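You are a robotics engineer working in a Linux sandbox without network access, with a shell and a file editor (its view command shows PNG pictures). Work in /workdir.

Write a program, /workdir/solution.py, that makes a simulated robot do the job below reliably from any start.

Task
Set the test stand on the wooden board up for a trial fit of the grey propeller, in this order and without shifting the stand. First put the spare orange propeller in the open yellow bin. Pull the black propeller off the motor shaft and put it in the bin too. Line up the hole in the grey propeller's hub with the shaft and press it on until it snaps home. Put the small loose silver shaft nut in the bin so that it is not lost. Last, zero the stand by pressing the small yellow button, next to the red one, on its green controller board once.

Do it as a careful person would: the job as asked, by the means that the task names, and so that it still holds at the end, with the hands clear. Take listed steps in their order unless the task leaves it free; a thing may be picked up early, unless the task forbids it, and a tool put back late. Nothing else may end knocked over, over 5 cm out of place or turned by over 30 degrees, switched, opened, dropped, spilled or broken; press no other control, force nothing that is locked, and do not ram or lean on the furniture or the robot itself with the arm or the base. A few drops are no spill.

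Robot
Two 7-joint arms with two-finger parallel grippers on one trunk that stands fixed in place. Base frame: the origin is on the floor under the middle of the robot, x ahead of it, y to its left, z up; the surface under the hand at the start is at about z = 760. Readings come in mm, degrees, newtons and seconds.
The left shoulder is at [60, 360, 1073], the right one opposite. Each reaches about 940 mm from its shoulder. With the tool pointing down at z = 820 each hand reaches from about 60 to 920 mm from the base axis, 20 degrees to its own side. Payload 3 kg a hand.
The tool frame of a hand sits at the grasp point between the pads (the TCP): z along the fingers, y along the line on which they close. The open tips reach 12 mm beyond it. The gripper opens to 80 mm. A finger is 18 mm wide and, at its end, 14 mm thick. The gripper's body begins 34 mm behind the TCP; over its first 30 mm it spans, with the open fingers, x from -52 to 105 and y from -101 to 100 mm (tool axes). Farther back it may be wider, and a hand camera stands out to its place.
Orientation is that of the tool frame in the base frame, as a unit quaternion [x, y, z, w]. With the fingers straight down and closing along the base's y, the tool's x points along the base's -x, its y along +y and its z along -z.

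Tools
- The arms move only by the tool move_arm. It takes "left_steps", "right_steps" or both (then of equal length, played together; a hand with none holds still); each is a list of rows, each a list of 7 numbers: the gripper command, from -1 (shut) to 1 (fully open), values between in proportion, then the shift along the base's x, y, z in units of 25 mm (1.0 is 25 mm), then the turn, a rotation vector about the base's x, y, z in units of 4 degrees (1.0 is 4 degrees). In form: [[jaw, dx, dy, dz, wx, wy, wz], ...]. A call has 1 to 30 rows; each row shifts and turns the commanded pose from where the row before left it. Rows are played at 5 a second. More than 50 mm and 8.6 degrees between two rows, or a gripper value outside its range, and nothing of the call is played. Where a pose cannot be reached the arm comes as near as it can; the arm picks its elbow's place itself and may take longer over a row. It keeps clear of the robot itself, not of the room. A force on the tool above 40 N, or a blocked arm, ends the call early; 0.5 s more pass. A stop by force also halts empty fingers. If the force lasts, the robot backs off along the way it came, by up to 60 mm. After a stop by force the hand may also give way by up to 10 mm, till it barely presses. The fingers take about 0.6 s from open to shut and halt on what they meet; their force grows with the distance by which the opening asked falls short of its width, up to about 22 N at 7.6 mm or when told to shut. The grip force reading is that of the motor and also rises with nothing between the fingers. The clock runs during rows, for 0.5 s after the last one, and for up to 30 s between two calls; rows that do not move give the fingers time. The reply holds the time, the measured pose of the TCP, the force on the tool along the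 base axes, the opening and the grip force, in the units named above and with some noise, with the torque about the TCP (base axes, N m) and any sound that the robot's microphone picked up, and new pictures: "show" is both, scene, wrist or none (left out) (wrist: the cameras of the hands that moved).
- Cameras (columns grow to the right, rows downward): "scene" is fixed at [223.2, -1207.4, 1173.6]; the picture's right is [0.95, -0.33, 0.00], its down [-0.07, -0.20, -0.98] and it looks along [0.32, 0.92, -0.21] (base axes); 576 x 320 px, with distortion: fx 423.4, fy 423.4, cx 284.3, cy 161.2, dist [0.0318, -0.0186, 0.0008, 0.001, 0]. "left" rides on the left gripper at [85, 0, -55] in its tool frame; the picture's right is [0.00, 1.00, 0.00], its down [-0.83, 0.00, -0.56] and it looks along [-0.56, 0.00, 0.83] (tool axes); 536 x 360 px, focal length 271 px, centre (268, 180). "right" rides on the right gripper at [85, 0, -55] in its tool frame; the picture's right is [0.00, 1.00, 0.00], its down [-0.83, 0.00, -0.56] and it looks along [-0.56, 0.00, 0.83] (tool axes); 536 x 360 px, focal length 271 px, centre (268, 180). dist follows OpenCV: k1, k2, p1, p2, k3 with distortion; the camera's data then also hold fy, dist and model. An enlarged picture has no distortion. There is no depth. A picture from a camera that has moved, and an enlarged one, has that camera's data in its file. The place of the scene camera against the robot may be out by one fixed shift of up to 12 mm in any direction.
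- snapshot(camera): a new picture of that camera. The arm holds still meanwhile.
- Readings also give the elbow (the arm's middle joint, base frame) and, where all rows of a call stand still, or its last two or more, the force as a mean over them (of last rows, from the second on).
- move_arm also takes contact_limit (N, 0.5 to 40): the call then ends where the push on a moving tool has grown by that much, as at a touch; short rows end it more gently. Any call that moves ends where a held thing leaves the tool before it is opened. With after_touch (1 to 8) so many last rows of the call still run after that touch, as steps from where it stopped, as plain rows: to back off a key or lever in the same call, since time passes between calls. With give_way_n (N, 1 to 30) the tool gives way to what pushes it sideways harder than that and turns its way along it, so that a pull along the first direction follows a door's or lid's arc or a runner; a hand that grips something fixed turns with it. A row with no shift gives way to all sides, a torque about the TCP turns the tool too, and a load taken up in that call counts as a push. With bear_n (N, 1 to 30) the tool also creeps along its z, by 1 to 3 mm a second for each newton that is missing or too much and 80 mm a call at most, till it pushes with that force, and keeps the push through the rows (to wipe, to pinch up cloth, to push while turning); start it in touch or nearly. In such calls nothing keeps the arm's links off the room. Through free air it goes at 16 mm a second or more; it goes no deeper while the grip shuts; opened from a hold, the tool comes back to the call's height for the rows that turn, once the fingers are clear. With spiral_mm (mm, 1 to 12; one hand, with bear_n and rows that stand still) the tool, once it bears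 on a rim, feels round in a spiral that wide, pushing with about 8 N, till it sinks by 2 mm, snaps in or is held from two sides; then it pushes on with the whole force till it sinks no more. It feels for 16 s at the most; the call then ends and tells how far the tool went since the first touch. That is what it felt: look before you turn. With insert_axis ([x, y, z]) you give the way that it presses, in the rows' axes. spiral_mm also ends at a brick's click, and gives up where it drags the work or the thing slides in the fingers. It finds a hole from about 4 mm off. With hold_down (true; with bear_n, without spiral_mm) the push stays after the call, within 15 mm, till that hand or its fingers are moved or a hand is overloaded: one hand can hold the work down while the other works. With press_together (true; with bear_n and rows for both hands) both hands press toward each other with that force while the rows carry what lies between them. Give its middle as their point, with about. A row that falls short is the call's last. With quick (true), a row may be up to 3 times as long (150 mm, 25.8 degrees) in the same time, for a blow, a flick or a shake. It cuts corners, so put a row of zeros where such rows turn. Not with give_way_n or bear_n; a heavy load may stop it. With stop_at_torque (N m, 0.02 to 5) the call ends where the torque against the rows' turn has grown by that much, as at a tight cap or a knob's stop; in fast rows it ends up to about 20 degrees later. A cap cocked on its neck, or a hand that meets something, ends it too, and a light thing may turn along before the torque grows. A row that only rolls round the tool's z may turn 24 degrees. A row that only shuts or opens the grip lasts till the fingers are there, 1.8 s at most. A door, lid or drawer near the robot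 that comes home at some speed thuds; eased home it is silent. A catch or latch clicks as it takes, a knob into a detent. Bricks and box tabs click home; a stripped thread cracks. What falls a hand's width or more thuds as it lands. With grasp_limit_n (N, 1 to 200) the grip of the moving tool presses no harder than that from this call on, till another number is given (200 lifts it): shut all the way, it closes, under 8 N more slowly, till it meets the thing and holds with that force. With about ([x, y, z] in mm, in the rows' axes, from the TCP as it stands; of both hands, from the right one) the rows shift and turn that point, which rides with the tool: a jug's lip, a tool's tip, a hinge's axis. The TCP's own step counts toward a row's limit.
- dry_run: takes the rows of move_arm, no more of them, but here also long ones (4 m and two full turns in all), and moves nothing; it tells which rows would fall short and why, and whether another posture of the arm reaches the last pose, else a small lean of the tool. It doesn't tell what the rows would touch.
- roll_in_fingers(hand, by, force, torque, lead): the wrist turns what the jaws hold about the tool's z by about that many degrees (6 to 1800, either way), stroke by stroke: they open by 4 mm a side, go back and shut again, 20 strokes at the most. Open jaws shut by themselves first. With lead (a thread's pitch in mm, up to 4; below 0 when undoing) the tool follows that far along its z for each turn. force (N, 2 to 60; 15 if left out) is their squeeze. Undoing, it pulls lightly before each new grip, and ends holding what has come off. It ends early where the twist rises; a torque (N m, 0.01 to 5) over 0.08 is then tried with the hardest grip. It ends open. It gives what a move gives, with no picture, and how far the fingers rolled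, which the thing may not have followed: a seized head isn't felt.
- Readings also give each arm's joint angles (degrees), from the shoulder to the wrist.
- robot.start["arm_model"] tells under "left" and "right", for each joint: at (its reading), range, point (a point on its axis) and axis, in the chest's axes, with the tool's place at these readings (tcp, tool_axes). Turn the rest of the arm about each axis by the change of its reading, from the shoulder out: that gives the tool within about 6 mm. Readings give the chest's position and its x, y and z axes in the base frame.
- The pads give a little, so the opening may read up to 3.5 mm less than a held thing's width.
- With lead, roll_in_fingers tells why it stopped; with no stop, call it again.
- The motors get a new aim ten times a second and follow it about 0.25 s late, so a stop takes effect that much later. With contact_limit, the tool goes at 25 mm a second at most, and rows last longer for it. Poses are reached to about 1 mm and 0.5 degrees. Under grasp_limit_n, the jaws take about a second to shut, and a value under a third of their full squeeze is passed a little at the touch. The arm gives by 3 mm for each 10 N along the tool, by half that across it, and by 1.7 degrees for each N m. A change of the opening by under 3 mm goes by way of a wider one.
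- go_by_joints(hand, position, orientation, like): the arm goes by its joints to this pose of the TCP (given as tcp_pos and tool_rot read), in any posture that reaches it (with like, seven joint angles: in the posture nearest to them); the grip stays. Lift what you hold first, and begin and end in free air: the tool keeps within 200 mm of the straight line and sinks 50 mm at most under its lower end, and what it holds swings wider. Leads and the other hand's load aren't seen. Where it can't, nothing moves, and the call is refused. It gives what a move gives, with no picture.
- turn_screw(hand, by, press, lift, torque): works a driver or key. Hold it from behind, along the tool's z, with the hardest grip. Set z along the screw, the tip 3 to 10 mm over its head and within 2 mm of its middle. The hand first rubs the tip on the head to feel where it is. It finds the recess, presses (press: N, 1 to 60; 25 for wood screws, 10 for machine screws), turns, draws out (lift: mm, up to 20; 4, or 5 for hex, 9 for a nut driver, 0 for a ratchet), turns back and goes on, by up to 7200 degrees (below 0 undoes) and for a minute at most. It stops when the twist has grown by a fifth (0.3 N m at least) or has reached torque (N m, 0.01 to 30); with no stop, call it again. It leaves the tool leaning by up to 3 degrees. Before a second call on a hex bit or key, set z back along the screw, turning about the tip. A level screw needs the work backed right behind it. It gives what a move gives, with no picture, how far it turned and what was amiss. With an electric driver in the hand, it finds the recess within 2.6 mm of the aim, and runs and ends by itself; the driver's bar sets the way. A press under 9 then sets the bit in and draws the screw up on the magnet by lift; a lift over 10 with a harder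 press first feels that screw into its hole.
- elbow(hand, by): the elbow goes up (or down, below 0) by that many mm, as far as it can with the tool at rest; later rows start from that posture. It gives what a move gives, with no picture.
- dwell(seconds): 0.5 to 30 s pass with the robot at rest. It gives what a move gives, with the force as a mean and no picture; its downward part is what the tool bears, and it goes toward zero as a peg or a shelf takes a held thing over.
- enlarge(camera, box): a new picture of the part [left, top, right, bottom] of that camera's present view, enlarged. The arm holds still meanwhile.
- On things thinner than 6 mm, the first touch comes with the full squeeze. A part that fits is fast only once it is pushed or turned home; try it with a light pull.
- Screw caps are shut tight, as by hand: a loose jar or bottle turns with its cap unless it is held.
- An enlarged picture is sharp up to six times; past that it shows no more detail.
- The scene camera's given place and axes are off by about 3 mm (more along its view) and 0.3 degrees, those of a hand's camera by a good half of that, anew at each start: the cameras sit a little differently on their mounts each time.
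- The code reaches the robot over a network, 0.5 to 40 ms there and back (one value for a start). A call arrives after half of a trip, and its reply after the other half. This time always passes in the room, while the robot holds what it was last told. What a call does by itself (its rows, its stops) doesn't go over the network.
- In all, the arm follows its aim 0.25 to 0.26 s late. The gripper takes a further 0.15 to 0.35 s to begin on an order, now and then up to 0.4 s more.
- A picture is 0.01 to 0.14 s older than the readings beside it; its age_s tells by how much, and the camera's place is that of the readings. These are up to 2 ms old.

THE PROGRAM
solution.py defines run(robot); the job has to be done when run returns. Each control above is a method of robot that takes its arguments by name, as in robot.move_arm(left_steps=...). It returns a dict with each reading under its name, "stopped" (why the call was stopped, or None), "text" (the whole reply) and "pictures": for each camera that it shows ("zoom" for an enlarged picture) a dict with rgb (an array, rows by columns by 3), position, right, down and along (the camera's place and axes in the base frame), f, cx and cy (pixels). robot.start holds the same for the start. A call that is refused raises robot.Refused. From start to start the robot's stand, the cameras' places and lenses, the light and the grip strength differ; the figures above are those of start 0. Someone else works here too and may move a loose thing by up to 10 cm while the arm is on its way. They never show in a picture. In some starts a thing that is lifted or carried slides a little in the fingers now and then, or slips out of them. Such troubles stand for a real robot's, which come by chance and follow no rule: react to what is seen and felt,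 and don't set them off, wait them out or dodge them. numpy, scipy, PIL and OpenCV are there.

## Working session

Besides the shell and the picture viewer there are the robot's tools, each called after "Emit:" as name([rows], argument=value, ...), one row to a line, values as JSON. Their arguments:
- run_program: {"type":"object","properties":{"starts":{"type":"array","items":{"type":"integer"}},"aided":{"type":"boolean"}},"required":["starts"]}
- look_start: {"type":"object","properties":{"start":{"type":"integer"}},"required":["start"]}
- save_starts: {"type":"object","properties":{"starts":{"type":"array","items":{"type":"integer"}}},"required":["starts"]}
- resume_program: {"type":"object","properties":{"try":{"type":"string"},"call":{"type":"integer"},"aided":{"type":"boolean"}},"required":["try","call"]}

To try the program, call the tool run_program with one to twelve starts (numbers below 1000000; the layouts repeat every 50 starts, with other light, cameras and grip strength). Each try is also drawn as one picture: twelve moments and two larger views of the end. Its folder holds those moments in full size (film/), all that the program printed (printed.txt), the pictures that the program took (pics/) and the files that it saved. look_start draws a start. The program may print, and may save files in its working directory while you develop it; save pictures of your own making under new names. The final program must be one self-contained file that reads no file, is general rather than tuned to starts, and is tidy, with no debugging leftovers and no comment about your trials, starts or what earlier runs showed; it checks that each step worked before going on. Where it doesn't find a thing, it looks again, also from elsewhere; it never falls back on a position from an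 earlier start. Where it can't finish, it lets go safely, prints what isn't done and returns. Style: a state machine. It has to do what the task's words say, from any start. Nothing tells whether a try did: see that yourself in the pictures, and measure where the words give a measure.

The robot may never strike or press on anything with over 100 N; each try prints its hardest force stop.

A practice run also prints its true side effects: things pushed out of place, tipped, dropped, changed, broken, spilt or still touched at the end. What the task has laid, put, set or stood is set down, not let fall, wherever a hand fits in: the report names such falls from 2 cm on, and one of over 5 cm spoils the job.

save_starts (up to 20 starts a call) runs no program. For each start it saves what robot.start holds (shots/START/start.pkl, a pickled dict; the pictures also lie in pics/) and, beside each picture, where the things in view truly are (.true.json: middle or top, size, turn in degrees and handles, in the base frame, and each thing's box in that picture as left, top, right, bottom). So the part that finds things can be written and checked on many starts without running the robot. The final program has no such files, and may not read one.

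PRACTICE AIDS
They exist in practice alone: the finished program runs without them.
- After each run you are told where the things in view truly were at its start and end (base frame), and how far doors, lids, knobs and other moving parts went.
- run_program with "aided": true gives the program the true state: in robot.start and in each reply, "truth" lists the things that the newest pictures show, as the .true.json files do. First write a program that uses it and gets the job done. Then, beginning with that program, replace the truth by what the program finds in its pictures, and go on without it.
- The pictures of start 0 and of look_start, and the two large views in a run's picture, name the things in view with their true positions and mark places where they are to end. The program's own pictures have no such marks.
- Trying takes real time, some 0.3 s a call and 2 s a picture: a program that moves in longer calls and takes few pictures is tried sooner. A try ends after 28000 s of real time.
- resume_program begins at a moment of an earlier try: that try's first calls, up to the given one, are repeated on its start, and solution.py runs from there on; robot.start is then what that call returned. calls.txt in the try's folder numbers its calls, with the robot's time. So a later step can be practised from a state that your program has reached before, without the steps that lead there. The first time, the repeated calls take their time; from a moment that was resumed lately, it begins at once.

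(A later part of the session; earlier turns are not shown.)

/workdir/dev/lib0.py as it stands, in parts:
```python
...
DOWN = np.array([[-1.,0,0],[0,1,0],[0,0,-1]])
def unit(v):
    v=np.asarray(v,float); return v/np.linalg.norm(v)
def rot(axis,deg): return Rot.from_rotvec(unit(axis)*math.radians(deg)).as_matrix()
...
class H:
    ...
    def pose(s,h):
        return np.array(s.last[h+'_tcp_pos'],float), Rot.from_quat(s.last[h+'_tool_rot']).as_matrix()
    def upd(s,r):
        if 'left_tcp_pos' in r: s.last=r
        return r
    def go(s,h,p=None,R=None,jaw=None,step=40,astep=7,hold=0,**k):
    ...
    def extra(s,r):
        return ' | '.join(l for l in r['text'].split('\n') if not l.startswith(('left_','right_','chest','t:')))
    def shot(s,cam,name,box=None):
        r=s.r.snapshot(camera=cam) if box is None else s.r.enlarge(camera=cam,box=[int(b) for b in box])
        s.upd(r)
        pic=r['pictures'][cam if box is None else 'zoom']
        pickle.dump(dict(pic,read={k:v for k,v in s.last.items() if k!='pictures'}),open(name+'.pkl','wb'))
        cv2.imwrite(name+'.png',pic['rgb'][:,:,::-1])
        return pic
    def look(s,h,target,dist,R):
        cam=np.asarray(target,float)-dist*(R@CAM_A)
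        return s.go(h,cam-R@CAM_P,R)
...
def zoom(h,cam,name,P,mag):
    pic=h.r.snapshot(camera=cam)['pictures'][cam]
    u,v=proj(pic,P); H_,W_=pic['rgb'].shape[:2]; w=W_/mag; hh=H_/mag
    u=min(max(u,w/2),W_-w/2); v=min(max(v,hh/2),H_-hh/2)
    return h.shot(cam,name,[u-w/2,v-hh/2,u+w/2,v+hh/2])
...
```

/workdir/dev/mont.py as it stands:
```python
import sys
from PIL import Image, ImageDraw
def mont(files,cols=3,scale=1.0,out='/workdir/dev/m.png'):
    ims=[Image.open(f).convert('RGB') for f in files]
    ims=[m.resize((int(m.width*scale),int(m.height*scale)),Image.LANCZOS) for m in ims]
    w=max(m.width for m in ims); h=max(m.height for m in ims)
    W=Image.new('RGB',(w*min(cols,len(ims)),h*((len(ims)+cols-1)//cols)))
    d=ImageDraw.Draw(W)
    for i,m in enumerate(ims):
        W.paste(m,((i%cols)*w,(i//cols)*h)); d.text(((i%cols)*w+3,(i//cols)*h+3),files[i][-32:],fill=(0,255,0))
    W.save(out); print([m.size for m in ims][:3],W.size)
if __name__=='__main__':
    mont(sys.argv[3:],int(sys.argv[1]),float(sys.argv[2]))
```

View /workdir/dev/m1.png

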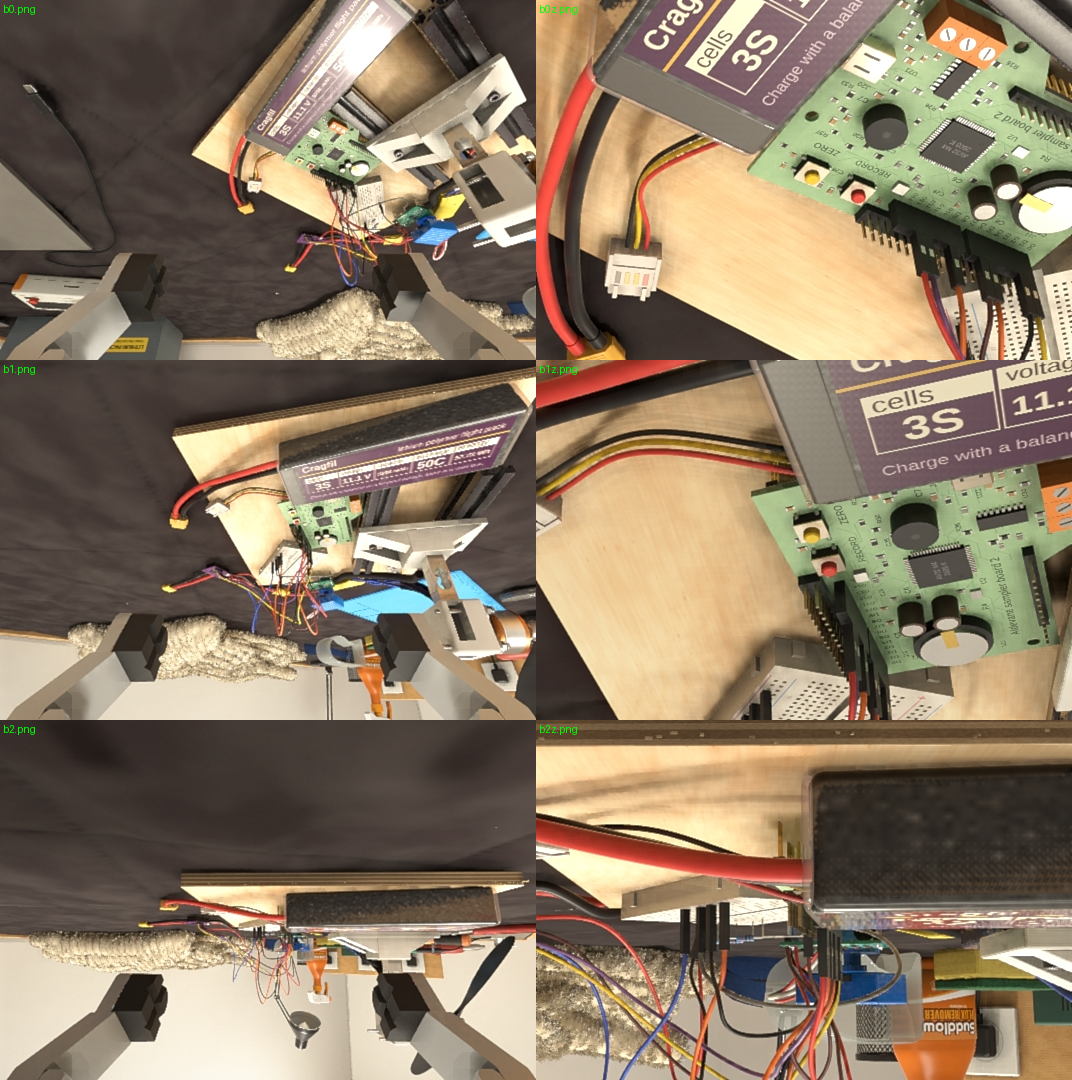

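View /workdir/dev/m2.png

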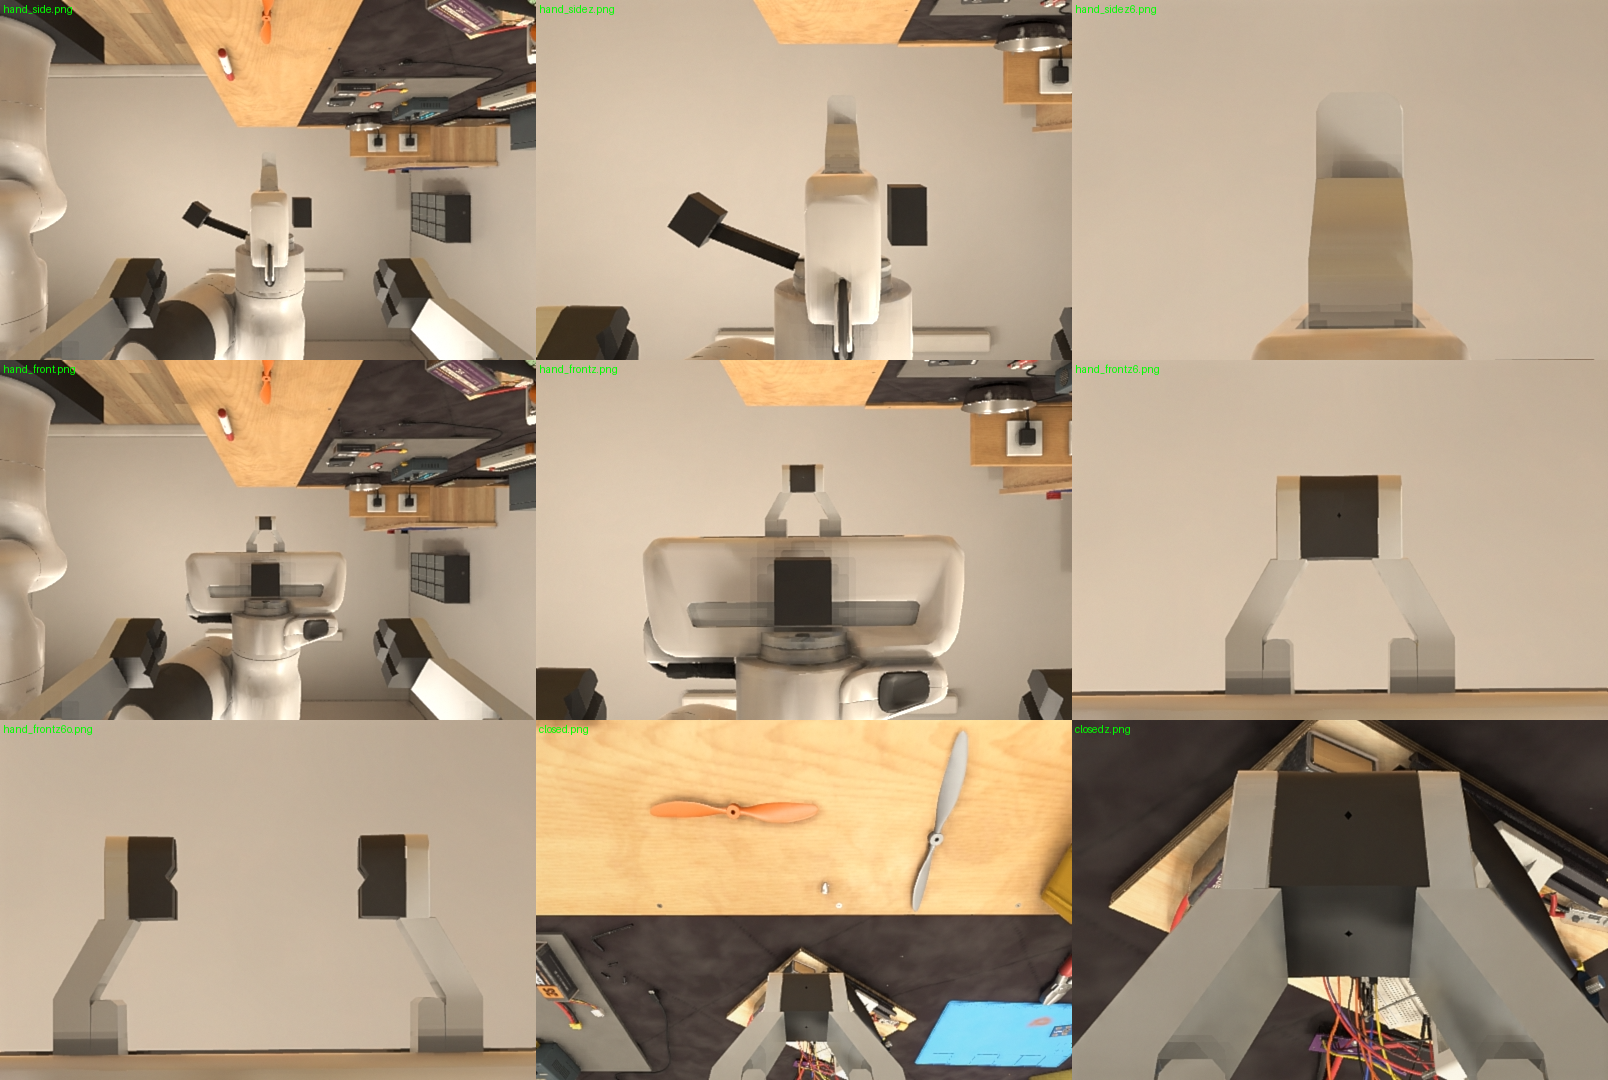

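View /workdir/dev/m.png

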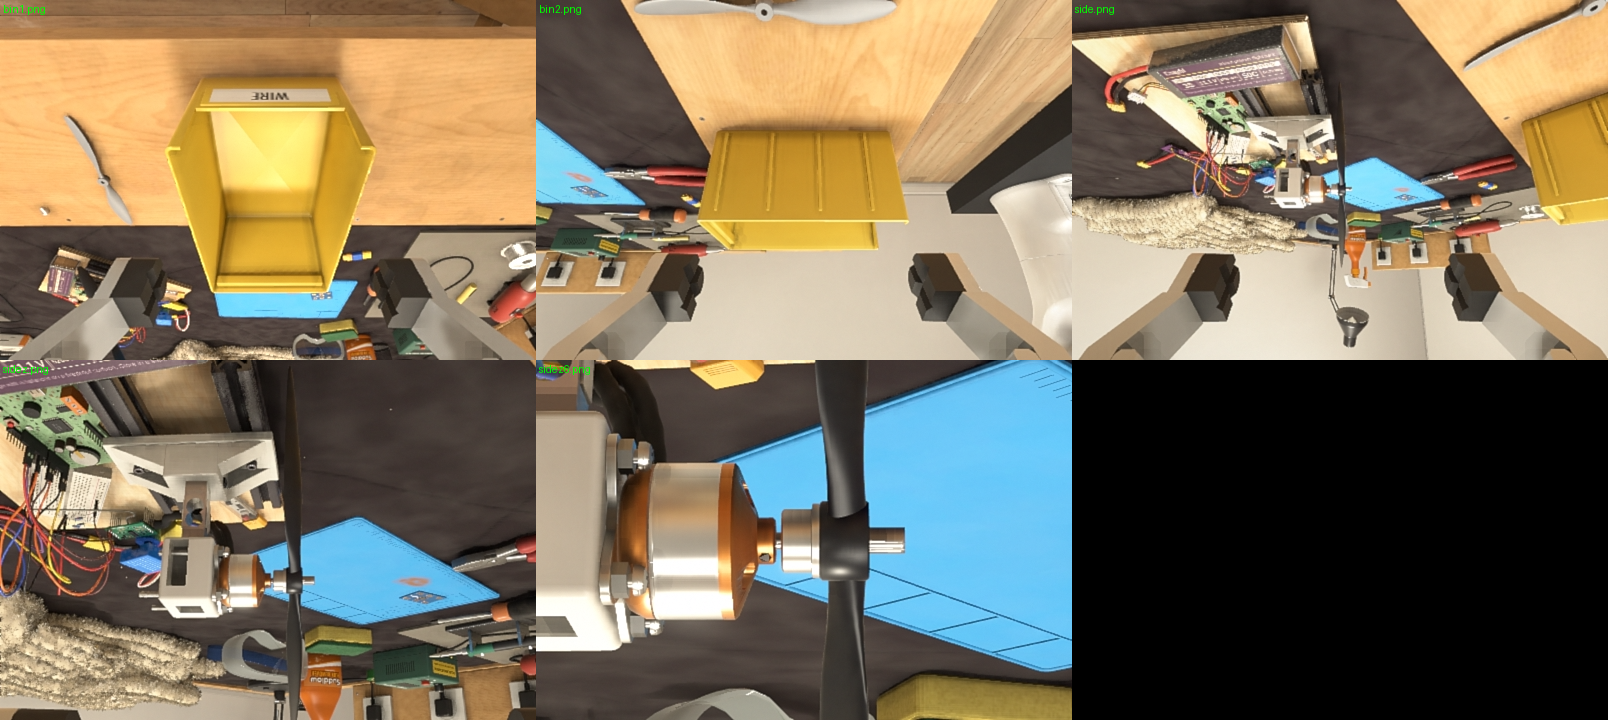

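```bash
cd /workdir; cat > dev/geo.py <<'E'
import numpy as np, pickle, cv2
from scipy.spatial.transform import Rotation as Rot
np.set_printoptions(precision=2,suppress=True,linewidth=200)
def load(f): return pickle.load(open(f,'rb'))
def ray(p,u,v):
    d=p['along']+p['right']*(u-p['cx'])/p['f']+p['down']*(v-p['cy'])/p['f']
    return np.array(p['position']),d/np.linalg.norm(d)
def tri(obs):
    A=np.zeros((3,3));b=np.zeros(3);R=[ray(*o) for o in obs]
    for o,d in R:
        M=np.eye(3)-np.outer(d,d);A+=M;b+=M@o
    X=np.linalg.solve(A,b)
    return X,np.array([np.linalg.norm(np.cross(X-o,d)) for o,d in R])
def onplane(p,u,v,P,n=(0,0,1)):
    o,d=ray(p,u,v); n=np.array(n,float)
    return o+d*((np.array(P)-o)@n)/(d@n)
def proj(pic,P):
    d=np.asarray(P,float)-pic['position']; z=d@pic['along']
    return np.stack([pic['cx']+pic['f']*(d@pic['right'])/z,pic['cy']+pic['f']*(d@pic['down'])/z],-1)
def ortho(p,O,ex,ey,w,h,res):
    xs=(np.arange(int(w/res))*res-w/2); ys=(np.arange(int(h/res))*res-h/2)
    P=np.array(O,float)+xs[None,:,None]*np.array(ex,float)+ys[:,None,None]*np.array(ey,float)
    uv=proj(p,P).astype(np.float32)
    return cv2.remap(p['rgb'],uv[...,0],uv[...,1],cv2.INTER_CUBIC)
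E
cd runs/005_start0; python3 - <<'E'
import sys; sys.path.insert(0,'/workdir/dev')
from geo import *
b0,b1,b2=[load(f'b{i}z.pkl') for i in range(3)]
t=load('../004_start0/top_z5.pkl')
print({k:v for k,v in b0.items() if k not in('rgb','read')})
print('yellow',tri([(b0,811-536,177),(b1,812-536,534-360),(t,52,710-360)]))
print('red',tri([(b0,858-536,196),(b1,828-536,568-360)]))
print('buzzer',tri([(b0,886-536,131),(b1,916-536,527-360),(t,102,668-360)]))
print('pcb corner',tri([(b0,748-536,173),(b1,751-536,492-360)]))
print('batt corner top',tri([(b0,762-536,156),(b1,815-536,503-360)]))
print('cap1',tri([(b0,983-536,209),(b1,912-536,626-360)]))
print('coin',tri([(b0,1035-536,201),(b1,951-536,640-360)]))
s=load('sidez6.pkl'); f=load('../004_start0/front_z6.pkl'); 
a=np.array([-.72,.69,0]);a/=np.linalg.norm(a); n=np.cross([0,0,1],a)
C=np.array([811,-97,874.])
print('tip',tri([(s,905-536,540-360),(f,800-536,866-720)]))
for nm,u,v in [('tip',905,540),('hubfront',869,540),('hubback',820,540),('collar',782,540),('bellfront',775,540),('bellbig',735,540),('bellback',650,540),('hubtop',845,503),('hubbot',845,579),('shafttop',890,527),('shaftbot',890,553),('belltop',700,463),('bellbot',700,619)]:
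    P=onplane(s,u-536,v-360,C,s['along']-(s['along']@a)*a); print(nm,(P-C)@a,np.linalg.norm(np.cross(P-C,a)))
fz=load('../004_start0/front_z2.pkl')
for u,v in[(126,794-720),(474,1068-720)]:
    P=onplane(fz,u,v,C,a); print('blade tip',P,np.linalg.norm(P-C), (P-C)@n)
hs=load('hand_sidez.pkl'); r=hs['read']; T=np.array(r['right_tcp_pos']); R=Rot.from_quat(r['right_tool_rot']).as_matrix()
for nm,u,v,y in [('tip',842,95,13),('body',806,174,100),('body',878,174,100),('box',888,185,18),('box',927,185,18),('box',927,245,18),('cam',668,225,13),('cam',697,192,13),('cam',727,215,13),('cam',700,247,13),('l7',773,290,0),('l7',912,290,0)]:
    print(nm,R.T@(onplane(hs,u-536,v,T+R@[0,y,0],R[:,1])-T))
hs=load('hand_frontz6.pkl'); r=hs['read']; T=np.array(r['right_tcp_pos']); R=Rot.from_quat(r['right_tool_rot']).as_matrix()
for nm,u,v,x in [('tip',1277,476,-9),('tip',1401,476,-9),('pad',1300,558,-9),('base',1226,640,-10),('base',1226,692,-10),('notch',1339,515,-9)]:
    print(nm,R.T@(onplane(hs,u-1072,v-360,T+R@[x,0,0],R[:,0])-T))
b=load('../004_start0/bin.pkl'); 
bb=load('bin1.pkl')
print('bin far corners',tri([(b,(580-428)/.8,(531-288)/.8),(bb,214,291)]),tri([(b,(705-428)/.8,(531-288)/.8),(bb,335,291)]))
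print('bin near corners',tri([(b,(581-428)/.8,(334-288)/.8),(bb,166,151)]),tri([(b,(705-428)/.8,(334-288)/.8),(bb,375,151)]))
print('front wall top',tri([(b,(600-428)/.8,(352-288)/.8),(bb,197,109)]))
ims=[ortho(p,[910,-233,786],[0,-1,0],[-1,0,0],90,90,0.15) for p in (b0,b1)]
cv2.imwrite('/workdir/dev/m.png',np.hstack(ims)[:,:,::-1])
E
```

```text
{'position': array([ 732.5, -260.1,  959.9]), 'right': array([0., 1., 0.]), 'down': array([ 0.66, -0.  ,  0.76]), 'along': array([ 0.76, -0.  , -0.66]), 'f': 1083.4, 'cx': 152.0, 'cy': 252.0, 'age_s': 0.044}
yellow (array([ 909.87, -231.83,  783.08]), array([0.08, 0.35, 0.4 ]))
red (array([ 916.41, -220.25,  782.76]), array([0.03, 0.03]))
buzzer (array([ 895.61, -216.72,  782.97]), array([0.2 , 1.07, 1.12]))
pcb corner (array([ 912.43, -246.16,  778.28]), array([0.56, 0.56]))
batt corner top (array([ 896.79, -244.13,  789.05]), array([0.36, 0.36]))
cap1 (array([ 918.72, -190.73,  784.8 ]), array([0.06, 0.06]))
coin (array([ 916.77, -178.9 ,  784.58]), array([0.29, 0.29]))
tip (array([801.95, -89.4 , 874.7 ]), array([0.97, 0.97]))
tip 12.40442448980157 0.3576119039923431
hubfront 5.845790964267298 0.3736320817485851
hubback -3.0848779857510644 0.39544621475416425
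collar -10.013593856020298 0.41237035900345265
bellfront -11.290211832834459 0.4154886376564412
bellbig -18.586817100649498 0.4333113918860453
bellback -34.101408325230594 0.4712074731757519
hubtop 1.4916671034574516 7.127607304353151
hubbot 1.4514962949269414 6.723493368889428
shafttop 9.678802729155022 2.7330413152554813
shaftbot 9.6650687088654 2.0044703381521383
belltop -24.932863341010805 14.492001130470054
bellbot -25.015486193822504 13.958992571602757
blade tip [ 757.4  -152.93  802.14] 105.6591853544396 77.4637824277179
blade tip [864.28 -41.4  951.49] 109.24621443909693 -77.00851360718669
tip [-0.54 13.   11.09]
body [ 16.05 100.   -33.51]
body [-16.83 100.   -33.66]
box [-28.24  18.   -44.24]
box [-51.93  18.   -44.35]
box [-51.77  18.   -80.82]
cam [107.43  13.   -68.7 ]
cam [ 89.37  13.   -48.37]
cam [ 70.88  13.   -62.67]
cam [ 87.69  13.   -82.39]
l7 [  44.36    0.   -112.54]
l7 [ -44.82    0.   -112.87]
tip [-9.   12.34 11.05]
tip [ -9.   -13.8   10.84]
pad [-9.    7.63 -6.28]
base [-10.    23.29 -23.43]
base [-10.    23.37 -34.35]
notch [-9.   -0.66  2.72]
bin far corners (array([665.76, 105.67, 884.18]), array([1.32, 1.32])) (array([667.25, 258.38, 882.93]), array([5.9, 5.9]))
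bin near corners (array([434.5 , 107.04, 887.4 ]), array([0.4, 0.4])) (array([435.12, 252.43, 887.53]), array([0.01, 0.01]))
front wall top (array([434.19, 118.14, 829.97]), array([0.56, 0.56]))
```

View /workdir/dev/m.png

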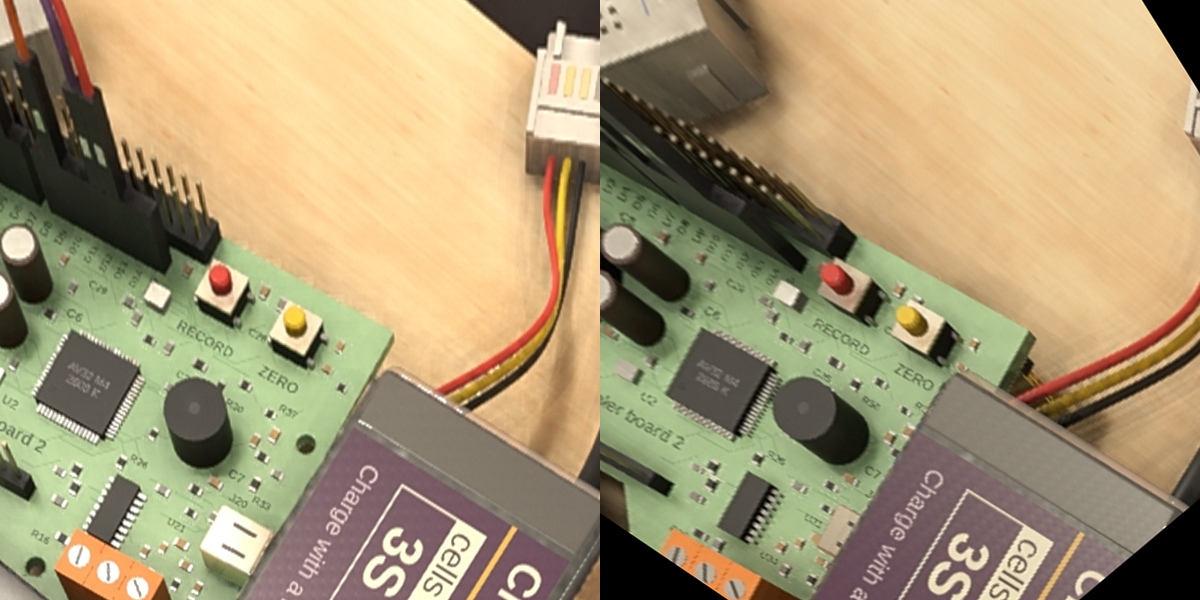

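```bash
cd /workdir; cat > dev/e3.py <<'E'
def frame(z,x):
    z=unit(z); x=unit(x-z*(np.dot(x,z))); return np.column_stack([x,np.cross(z,x),z])
def run(robot):
    h=H(robot)
    h.go('left',[450,420,1150])
    R=rot([0,0,1],90)@DOWN
    h.go('right',[550,-270,830],R,jaw=-0.2,hold=1)
    h.shot('right','o0')
    h.go('right',[550,-270,782],R,hold=1)
    h.go('right',[550,-270,768],R,step=2,contact_limit=3)
    p,_=h.pose('right')
    h.go('right',p+[0,0,1.5],R,hold=1)
    h.go('right',jaw=-1,hold=3)
    h.shot('right','o1');zoom(h,'right','o1z',h.pose('right')[0],3)
    h.go('right',[550,-270,960],R)
    h.go('right',[550,180,960],DOWN,hold=1)
    h.shot('right','o2')
    h.go('right',[550,180,860],DOWN,step=10,hold=1)
    h.go('right',jaw=-0.3,hold=4)
    h.shot('right','o3')
    h.go('right',[550,180,1000],DOWN)
    h.shot('right','o4')
    h.look('right',[811,-97,860],300,rot([0,0,1],46)@rot([0,1,0],-35)@DOWN)
    h.go('right',h.pose('right')[0]+[-30,-60,0])
    C=np.array([811.3,-97.3,874.]); a=np.array([math.cos(math.radians(136)),math.sin(math.radians(136)),0]); n=np.array([a[1],-a[0],0])
    b=n*math.cos(math.radians(44))+np.array([0,0,1])*math.sin(math.radians(44))
    th=math.radians(30)
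    R=frame(-a*math.cos(th)-b*math.sin(th),-b)
    # hub middle at this place in the tool frame
    G=np.array([-3.,0,8.])
    P=C+1.5*a-R@G
    h.go('left',[600,200,1100],rot([0,0,1],-44)@DOWN,jaw=-0.2)
    h.go('left',P+50*a+[0,0,80],R)
    h.go('left',P+40*a,R,hold=2)
    h.shot('left','k0');zoom(h,'left','k0z',C,4)
    h.go('left',P,R,step=8,hold=2,contact_limit=3)
    h.go('left',P,R,hold=2)
    h.shot('left','k1');zoom(h,'left','k1z',C,3);zoom(h,'right','k1r',C,4);h.shot('scene','k1s')
    h.go('left',jaw=-1,hold=4)
    zoom(h,'left','k2z',C,3);zoom(h,'right','k2r',C,4)
    for i in range(8):
        r=robot.move_arm(left_steps=[[-1,*map(float,a*1.0/25),0,0,0]]+[[-1,0,0,0,0,0,0]]*2); h.upd(r)
        print(i,np.round((h.pose('left')[0]-P)@a,2),r['left_contact_force'],np.round(np.array(r['left_contact_force'])@a,1),r['left_gripper_width'],h.extra(r))
    zoom(h,'left','k3z',C,3);zoom(h,'right','k3r',C,4)
    h.go('left',h.pose('left')[0]+a*25,step=3,hold=1)
    zoom(h,'left','k4z',C,3);zoom(h,'right','k4r',C,4)
    print(h.last.get('truth'))
E
cat dev/lib0.py dev/e3.py > solution.py
```

```text
(no output)
```

Emit:
run_program(starts=[0], aided=true)

```text
start 0: the program ran to its end; ended at 53 s after 56 calls; force stops 0; side effects: prop is still touched; prop orange was dropped, not set down; orange propeller was let fall 8 cm into its place; picture: runs/006_start0/film.png
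truly, at the start (base frame, mm): orange propeller middle [550.0, -270.0, 765.0], turned -90.0 degrees; parts bin middle [550.0, 180.0, 822.0], turned -90.0 degrees; motor bell middle [827.0, -113.0, 874.0], turned to 0.0 degrees (shut 0.0, open 360.0); black propeller middle [811.0, -97.0, 874.0], turned -134.0 degrees; spinner nut middle [643.0, -170.0, 765.0], turned -90.0 degrees; grey propeller middle [580.0, -50.0, 765.0], turned 0.0 degrees; pliers middle [785.0, 217.0, 768.0], turned -8.0 degrees; marker pen middle [460.0, -450.0, 769.0], turned -90.0 degrees
truly, at the end (base frame, mm): parts bin middle [550.0, 180.0, 822.0], turned -90.0 degrees; motor bell middle [827.0, -113.0, 874.0], turned to -1.0 degrees (shut 0.0, open 360.0); black propeller middle [787.0, -74.0, 874.0], turned -134.0 degrees; spinner nut middle [643.0, -170.0, 765.0], turned -90.0 degrees; motor wire middle [929.0, -72.0, 796.0]; motor wire middle [929.0, -68.0, 792.0]; taped harness middle [931.0, -89.0, 794.0]; motor wire middle [933.0, -76.0, 796.0]; thrust stand middle [917.0, -165.0, 825.0], turned -90.0 degrees; sleeved power module middle [924.0, -38.0, 773.0], turned 161.0 degrees; big battery middle [830.0, -230.0, 781.0], turned 148.0 degrees; jumper wire middle [960.0, -152.0, 824.0]; controller board middle [904.0, -197.0, 784.0], turned -29.0 degrees; jumper wire middle [967.0, -149.0, 819.0]; jumper wire middle [973.0, -147.0, 830.0]; jumper wire middle [966.0, -145.0, 796.0]
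truly, parts that move: motor bell turns from 0 (shut) to 360 (open) degrees: 0 at the start, -1 to 0 on the way, -1 at the end
r bell', 'centre': [827.0, -113.0, 874.0], 'moves': 'turns', 'axis': [-0.72, 0.69, 0.0], 'pivot': [840.0, -126.0, 874.0], 'now': -1.0, 'shut_open': [0.0, 360.0]}, {'name': 'black propeller', 'centre': [787.0, -74.0, 874.0], 'size': [159.0, 154.0, 9.0], 'yaw': -134.0, 'tilt': 90, 'foot_top_z': [797.0, 951.0]}, {'name': 'spinner nut', 'centre': [643.0, -170.0, 765.0], 'size': [10.0, 10.0, 13.0], 'yaw': -90.0, 'tilt': 90, 'foot_top_z': [760.0, 770.0]}, {'name': 'motor wire', 'centre': [929.0, -72.0, 796.0], 'corners': [[964.0, -59.0, 779.0], [964.0, -59.0, 779.0], [896.0, -90.0, 811.0], [896.0, -90.0, 811.0]], 'top_z': 811.0}, {'name': 'motor wire', 'centre': [929.0, -68.0, 792.0], 'corners': [[962.0, -51.0, 778.0], [962.0, -51.0, 778.0], [897.0, -85.0, 808.0], [897.0, -85.0, 808.0]], 'top_z': 808.0}, {'name': 'taped harness', 'centre': [931.0, -89.0, 794.0], 'corners': [[993.0, -87.0, 781.0], [989.0, -73.0, 775.0], [867.0, -123.0, 821.0], [867.0, -123.0, 821.0]], 'top_z': 821.0}, {'name': 'motor wire', 'centre': [933.0, -76.0, 796.0], 'corners': [[967.0, -67.0, 779.0], [967.0, -67.0, 779.0], [899.0, -86.0, 814.0], [899.0, -86.0, 814.0]], 'top_z': 814.0}, {'name': 'thrust stand', 'centre': [917.0, -165.0, 825.0], 'size': [341.0, 334.0, 130.0], 'yaw': -90.0, 'tilt': 0, 'foot_top_z': [760.0, 890.0]}, {'name': 'sleeved power module', 'centre': [924.0, -38.0, 773.0], 'size': [16.0, 8.0, 54.0], 'yaw': 161.0, 'tilt': 90, 'foot_top_z': [769.0, 777.0]}, {'name': 'big battery', 'centre': [830.0, -230.0, 781.0], 'size': [129.0, 42.0, 24.0], 'yaw': 148.0, 'tilt': 0, 'foot_top_z': [769.0, 793.0]}, {'name': 'jumper wire', 'centre': [960.0, -152.0, 824.0], 'corners':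 [[1007.0, -109.0, 786.0], [1007.0, -109.0, 786.0], [925.0, -207.0, 801.0], [925.0, -207.0, 801.0]], 'top_z': 846.0}, {'name': 'controller board', 'centre': [904.0, -197.0, 784.0], 'size': [62.0, 30.0, 83.0], 'yaw': -29.0, 'tilt': 90, 'foot_top_z': [769.0, 799.0]}, {'name': 'jumper wire', 'centre': [967.0, -149.0, 819.0], 'corners': [[1010.0, -110.0, 786.0], [1010.0, -110.0, 786.0], [934.0, -190.0, 801.0], [945.0, -192.0, 816.0]], 'top_z': 837.0}, {'name': 'jumper wire', 'centre': [973.0, -147.0, 830.0], 'corners': [[1011.0, -108.0, 786.0], [1011.0, -108.0, 786.0], [935.0, -188.0, 801.0], [945.0, -188.0, 817.0]], 'top_z': 859.0}, {'name': 'jumper wire', 'centre': [966.0, -145.0, 796.0], 'corners': [[993.0, -101.0, 783.0], [966.0, -113.0, 786.0], [956.0, -174.0, 808.0], [990.0, -180.0, 791.0]], 'top_z': 808.0}]
```

```bash
cd /workdir/runs/006_start0; grep -v "^\[{" printed.txt | sed 's/[a-z]* joints allow a turn.*//' | cut -c1-260; python3 ../../dev/mont.py 4 0.75 o0.png o1z.png o2.png o4.png k0.png k1z.png k1r.png k1s.png k2z.png k2r.png k3r.png k4r.png
```

```text
go left [ 450.  420. 1150.] err [-1.9 -1.7 -3.6] 0.0 F [0.5, 0.3, 0.0] w 80.2 0.0 J [5.3, -30.7, -11.6, 137.1, -6.1, 73.2, -3.0] stop None TXT 
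go right [ 550. -270.  830.] err [0.8 2.2 2.1] 0.16 F [0.3, -0.1, 0.2] w 32.2 0.0 J [9.8, 17.2, 0.8, 137.4, -0.7, 25.5, -78.9] stop None TXT 
go right [ 550. -270.  782.] err [ 0.  -1.1 -1.3] 0.16 F [-0.5, 0.6, 0.3] w 32.2 0.1 J [9.3, 25.0, 0.8, 136.2, -1.2, 18.9, -78.8] stop None TXT 
go right [ 550. -270.  768.] err [ 0.6 -1.1  4.4] 0.16 F [0.8, -0.6, -0.7] w 32.2 0.0 J [9.3, 26.3, 0.8, 135.8, -1.3, 17.9, -78.7] stop stopped in row 6 (right hand): the force on the tool changed by as much as was asked; the commanded pose now lies on the row
go right [ 550.6 -271.1  773.9] err [-1.   0.2 -0.6] 0.47 F [0.5, 0.5, -0.5] w 32.2 0.1 J [8.6, 26.1, 1.4, 136.2, -0.8, 17.5, -79.3] stop None TXT 
go right [ 549.6 -270.9  773.3] err [ 0.  -0.1  0. ] 0.0 F [0.0, 0.8, -0.3] w 13.4 22.1 J [8.6, 26.1, 1.4, 136.2, -0.8, 17.5, -79.3] stop None TXT 
go right [ 550. -270.  960.] err [-1.8  2.3 -1.1] 0.34 F [-0.1, -0.6, -0.9] w 13.4 21.8 J [7.6, 0.5, 3.0, 136.0, 0.2, 43.7, -79.5] stop None TXT 
go right [550. 180. 960.] err [ 2.4 -3.5  3.5] 0.36 F [0.0, -0.6, 0.0] w 13.4 22.2 J [41.8, 38.5, 7.6, 78.4, -5.2, 63.5, 49.8] stop None TXT 
go right [550. 180. 860.] err [ 0.3  0.  -2.1] 0.26 F [-0.3, -0.3, 0.1] w 13.4 22.2 J [42.6, 46.6, 6.8, 80.8, -6.1, 53.0, 51.1] stop None TXT 
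go right [550.3 180.  857.9] err [ 0.  -0.1  0. ] 0.0 F [0.1, -0.4, 0.3] w 28.7 0.0 J [42.6, 46.6, 6.8, 80.8, -6.1, 53.1, 51.1] stop None TXT 
go right [ 550.  180. 1000.] err [-1.6 -1.1 -1.1] 0.26 F [-0.2, 0.0, 0.0] w 28.7 0.1 J [42.3, 36.5, 7.6, 76.5, -4.8, 67.4, 50.4] stop None TXT 
go right [ 686.5 -225.9  970.3] err [ 1.7  2.  -0.9] 0.32 F [0.1, 0.5, 0.7] w 28.7 0.0 J [-16.4, 17.5, 29.9, 122.9, 42.1, 16.9, -74.3] stop None TXT 
go right [ 658.2 -283.9  969.4] err [ 2.1 -0.6  0.7] 0.15 F [0.6, -0.6, 0.3] w 28.7 0.1 J [-24.3, 11.9, 31.6, 128.5, 50.1, 20.8, -85.3] stop None TXT 
go left [ 600.  200. 1100.] err [-0.3  0.9 -1.3] 0.33 F [-0.4, -0.3, -0.7] w 31.9 0.0 J [19.9, 1.5, -3.4, 112.5, 0.0, 66.0, -27.3] stop None TXT 
go left [768.9 -54.9 955. ] err [ 0.7 -1.5  1.1] 0.43 F [1.4, -0.1, 0.0] w 31.9 0.2 J [11.1, 47.1, 21.9, 81.4, 93.3, 28.8, -76.4] stop None TXT 
go left [776.1 -61.9 875. ] err [-2.4  0.9  2.8] 0.29 F [1.2, 0.2, 0.5] w 31.9 0.1 J [11.6, 56.9, 22.1, 75.4, 95.4, 29.8, -82.7] stop None TXT 
go left [804.9 -89.7 875. ] err [-0.4  1.  -2.7] 0.43 F [0.4, -0.1, 0.1] w 31.9 0.0 J [17.4, 65.2, 18.5, 60.9, 87.8, 29.5, -72.0] stop None TXT 
go left [804.9 -89.7 875. ] err [ 1.6 -0.3  0.2] 0.38 F [-0.1, 0.1, -1.1] w 31.9 0.1 J [17.6, 65.4, 18.3, 60.2, 87.6, 29.4, -70.7] stop None TXT 
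go left [806.5 -90.  875.2] err [-0.8 -0.3  0.8] 0.2 F [-3.6, -0.6, 2.5] w 13.6 22.5 J [17.5, 65.2, 18.4, 60.5, 87.7, 29.5, -70.9] stop None TXT 
0 -1.04 [-3.9, 0.6, 1.6] 3.2 13.6 
1 -1.04 [-1.3, -2.9, 2.8] -1.1 13.6 
2 0.59 [-0.9, -1.8, 2.4] -0.6 13.6 
3 1.51 [-1.3, -0.9, 0.0] 0.3 13.6 
4 1.51 [-0.2, 0.4, -1.1] 0.4 13.6 
5 2.99 [-1.0, -1.6, 0.5] -0.4 13.6 
6 4.26 [-1.4, -1.5, -0.3] -0.0 13.6 
7 4.41 [-1.3, -1.3, -0.8] 0.0 13.6 
go left [783.9 -69.  876. ] err [-1.4  1.4 -0.3] 0.16 F [-0.5, -0.3, 0.6] w 13.6 21.8 J [12.9, 59.0, 21.5, 71.9, 93.2, 29.3, -79.4] stop None TXT 
[(402, 270), (402, 270), (402, 270)] (1728, 810)
```

View /workdir/dev/m.png

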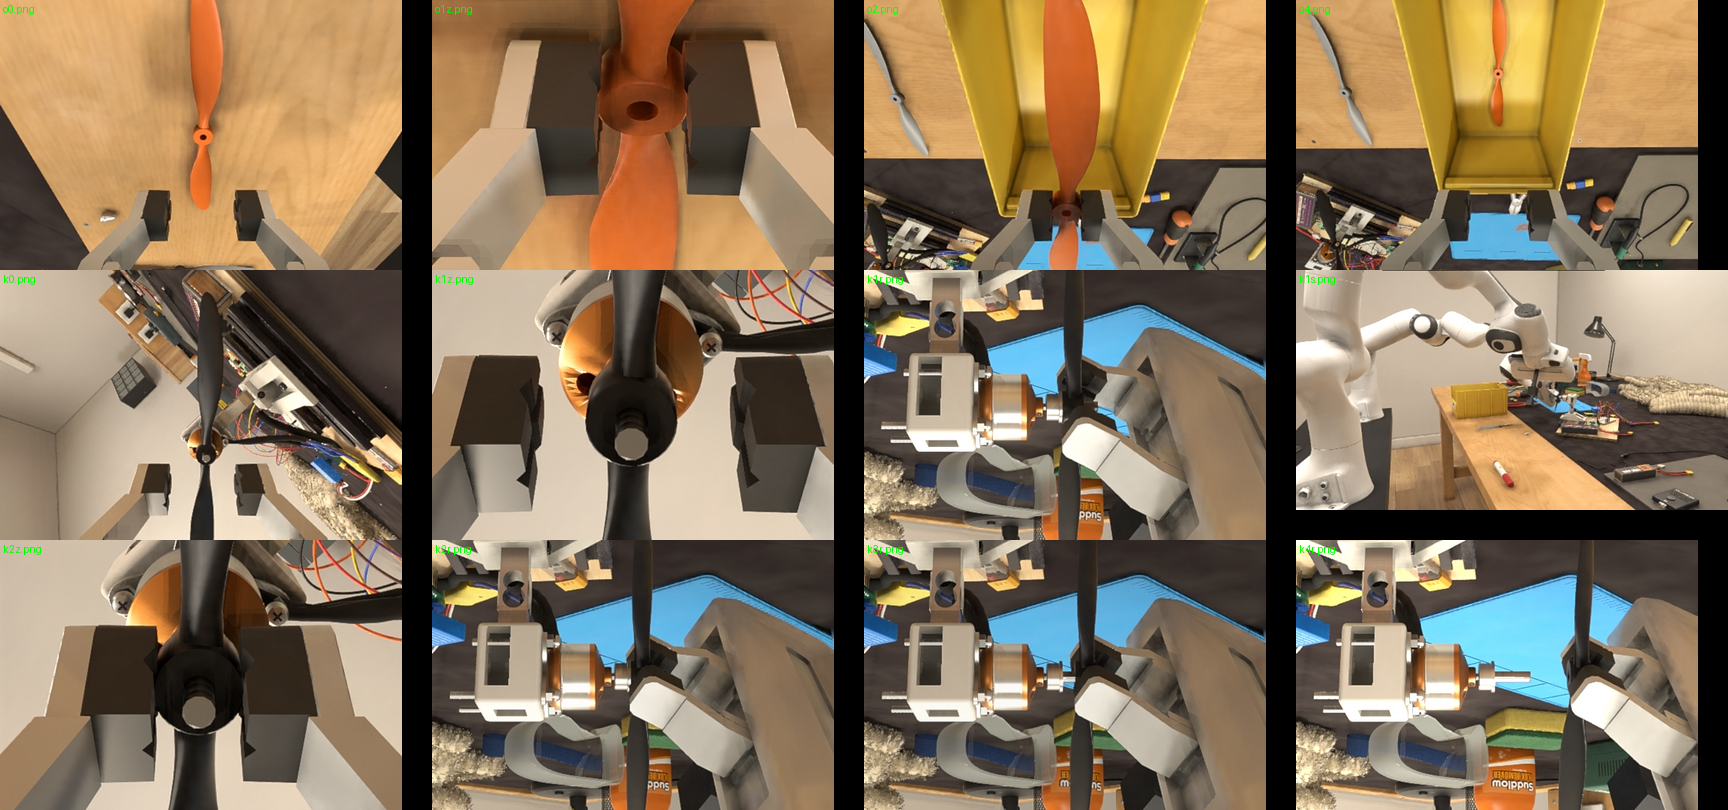

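```bash
cd /workdir; cat > dev/lib0.py <<'E'
import numpy as np, cv2, math, pickle, os
from scipy.spatial.transform import Rotation as Rot
np.set_printoptions(precision=2,suppress=True,linewidth=200)
DOWN = np.array([[-1.,0,0],[0,1,0],[0,0,-1]])
UP=np.array([0,0,1.])
def unit(v):
    v=np.asarray(v,float); return v/np.linalg.norm(v)
def rot(axis,deg): return Rot.from_rotvec(unit(axis)*math.radians(deg)).as_matrix()
def frame(z,x):
    z=unit(z); x=np.asarray(x,float); x=unit(x-z*(np.dot(x,z))); return np.column_stack([x,np.cross(z,x),z])
CAM_P=np.array([85.,0,-55]); CAM_A=unit([-0.562,0,0.8272])
class H:
    def __init__(s,robot):
        s.r=robot; s.last=robot.start; s.jaw={h:(1. if robot.start[h+'_finger_force']<5 and robot.start[h+'_gripper_width']>78 else -1. if robot.start[h+'_finger_force']>5 else robot.start[h+'_gripper_width']/40-1) for h in('left','right')}; s.n=0
        s.cmd={h:s.pose(h) for h in('left','right')}
    def pose(s,h):
        return np.array(s.last[h+'_tcp_pos'],float), Rot.from_quat(s.last[h+'_tool_rot']).as_matrix()
    def upd(s,r):
        if 'left_tcp_pos' in r: s.last=r
        return r
    def go(s,h,p=None,R=None,jaw=None,step=40,astep=7,hold=0,quiet=False,**k):
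        p0,R0=s.cmd[h]
        p=p0 if p is None else np.asarray(p,float); R=R0 if R is None else R
        if jaw is not None: s.jaw[h]=jaw
        d=p-p0; w=np.degrees(Rot.from_matrix(R@R0.T).as_rotvec())
        n=max(1,int(math.ceil(max(np.linalg.norm(d)/step,np.linalg.norm(w)/astep))))
        rows=[[s.jaw[h],*(d/n/25),*(w/n/4)]]*n+[[s.jaw[h],0,0,0,0,0,0]]*hold
        rows=[[float(x) for x in r] for r in rows]
        while rows:
            r=s.upd(s.r.move_arm(**{h+'_steps':rows[:30]},**k)); rows=rows[30:]
            if r['stopped']: break
        q,Q=s.pose(h)
        s.cmd[h]=(q,Q) if (r['stopped'] or 'out of reach' in r['text']) else (p,R)
        if not quiet: print('go',h,np.round(p,1),'err',np.round(q-p,1),round(np.degrees(Rot.from_matrix(Q@R.T).magnitude()),2),'F',r[h+'_contact_force'],'w',r[h+'_gripper_width'],r[h+'_finger_force'],'J',np.round(r[h+'_joint angles']).astype(int),'stop',r['stopped'] or '', s.extra(r))
        return r
    def extra(s,r):
        return ' | '.join(l for l in r['text'].split('\n') if not l.startswith(('left_','right_','chest','t:')) and 'joints allow' not in l)
    def shot(s,cam,name,box=None):
        r=s.r.snapshot(camera=cam) if box is None else s.r.enlarge(camera=cam,box=[int(b) for b in box])
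        s.upd(r)
        pic=r['pictures'][cam if box is None else 'zoom']
        if cam!='scene': s.seen=True
        pickle.dump(dict(pic,read={k:v for k,v in s.last.items() if k!='pictures'}),open(name+'.pkl','wb'))
        cv2.imwrite(name+'.png',pic['rgb'][:,:,::-1])
        return pic
    def look(s,h,target,dist,R):
        cam=np.asarray(target,float)-dist*(R@CAM_A)
        return s.go(h,cam-R@CAM_P,R,hold=1)
def proj(pic,P):
    d=np.asarray(P,float)-pic['position']
    z=d@pic['along']
    return np.stack([pic['cx']+pic['f']*(d@pic['right'])/z,pic['cy']+pic['f']*(d@pic['down'])/z],-1)
def zoom(h,cam,name,P,mag):
    if cam=='scene': pic=h.r.start['pictures']['scene']; W_,H_=576,320
    else:
        p,R=h.pose(cam); W_,H_=536,360
        pic=dict(position=p+R@CAM_P,right=R[:,1],along=R@CAM_A,down=np.cross(R@CAM_A,R[:,1]),f=270.8,cx=268,cy=180)
    u,v=proj(pic,P); w=W_/mag; hh=H_/mag
    u=min(max(u,w/2),W_-w/2); v=min(max(v,hh/2),H_-hh/2)
    return h.shot(cam,name,[u-w/2,v-hh/2,u+w/2,v+hh/2])
def truth(r,name):
    for t in r.get('truth',[]):
        if t['name']==name: return t
E
cat > dev/e4.py <<'E'
def run(robot):
    h=H(robot)
    h.go('right',[450,-350,1100])
    Rv=rot([0,1,0],34.2)@DOWN
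    h.look('left',[550,180,885],215,Rv)
    h.shot('left','binA')
    h.look('left',[440,180,885],200,Rv)
    zoom(h,'left','binB',[440,180,885],1.5)
    h.look('left',[640,180,885],200,rot([0,1,0],20)@DOWN)
    zoom(h,'left','binC',[660,180,885],1.5)
    h.go('left',[450,420,1150],DOWN)
    # settling
    R=rot([0,0,1],90)@DOWN
    h.go('right',[550,-270,900],R,jaw=-0.2)
    for i in range(3): h.go('right',hold=1)
    for i in range(6): h.go('right',h.cmd['right'][0]+[0.4,0,0])
    for i in range(6): h.go('right',h.cmd['right'][0]-[0.4,0,0])
    for i in range(6): h.go('right',h.cmd['right'][0]+[0,0,0.4])
    for i in range(6): h.go('right',h.cmd['right'][0]+[0,0.4,0])
    # pick with a lean
    th=30
    R=rot([0,0,1],90)@rot([0,1,0],th)@DOWN
    G=np.array([-3.,0,8.]); P=np.array([550,-270,765.])-R@G
    h.go('right',P+[0,0,12],R,hold=1)
    h.go('right',P+[0,0,-4],R,step=2,contact_limit=3)
    h.go('right',h.cmd['right'][0]+[0,0,1.0],R,hold=1)
    h.go('right',jaw=-1,hold=3)
    zoom(h,'right','o1z',h.pose('right')[0],3)
    h.go('right',[550,-270,1000])
    R=rot([0,1,0],-30)@DOWN
    h.go('right',[540,180,1000],R,hold=1)
    h.shot('right','o2')
    h.go('right',[540,180,890],step=15,hold=1)
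    h.go('right',[540,180,850],step=2,contact_limit=2)
    h.shot('right','o2b'); zoom(h,'scene','s0',[550,180,850],4)
    print(truth(h.last,'orange propeller'))
    h.go('right',jaw=-0.3,hold=4)
    h.shot('right','o3')
    h.go('right',[550,180,1000],DOWN)
    h.shot('right','o4')
    print(truth(h.last,'orange propeller'))
E
cat dev/lib0.py dev/e4.py > solution.py
```

```text
(no output)
```

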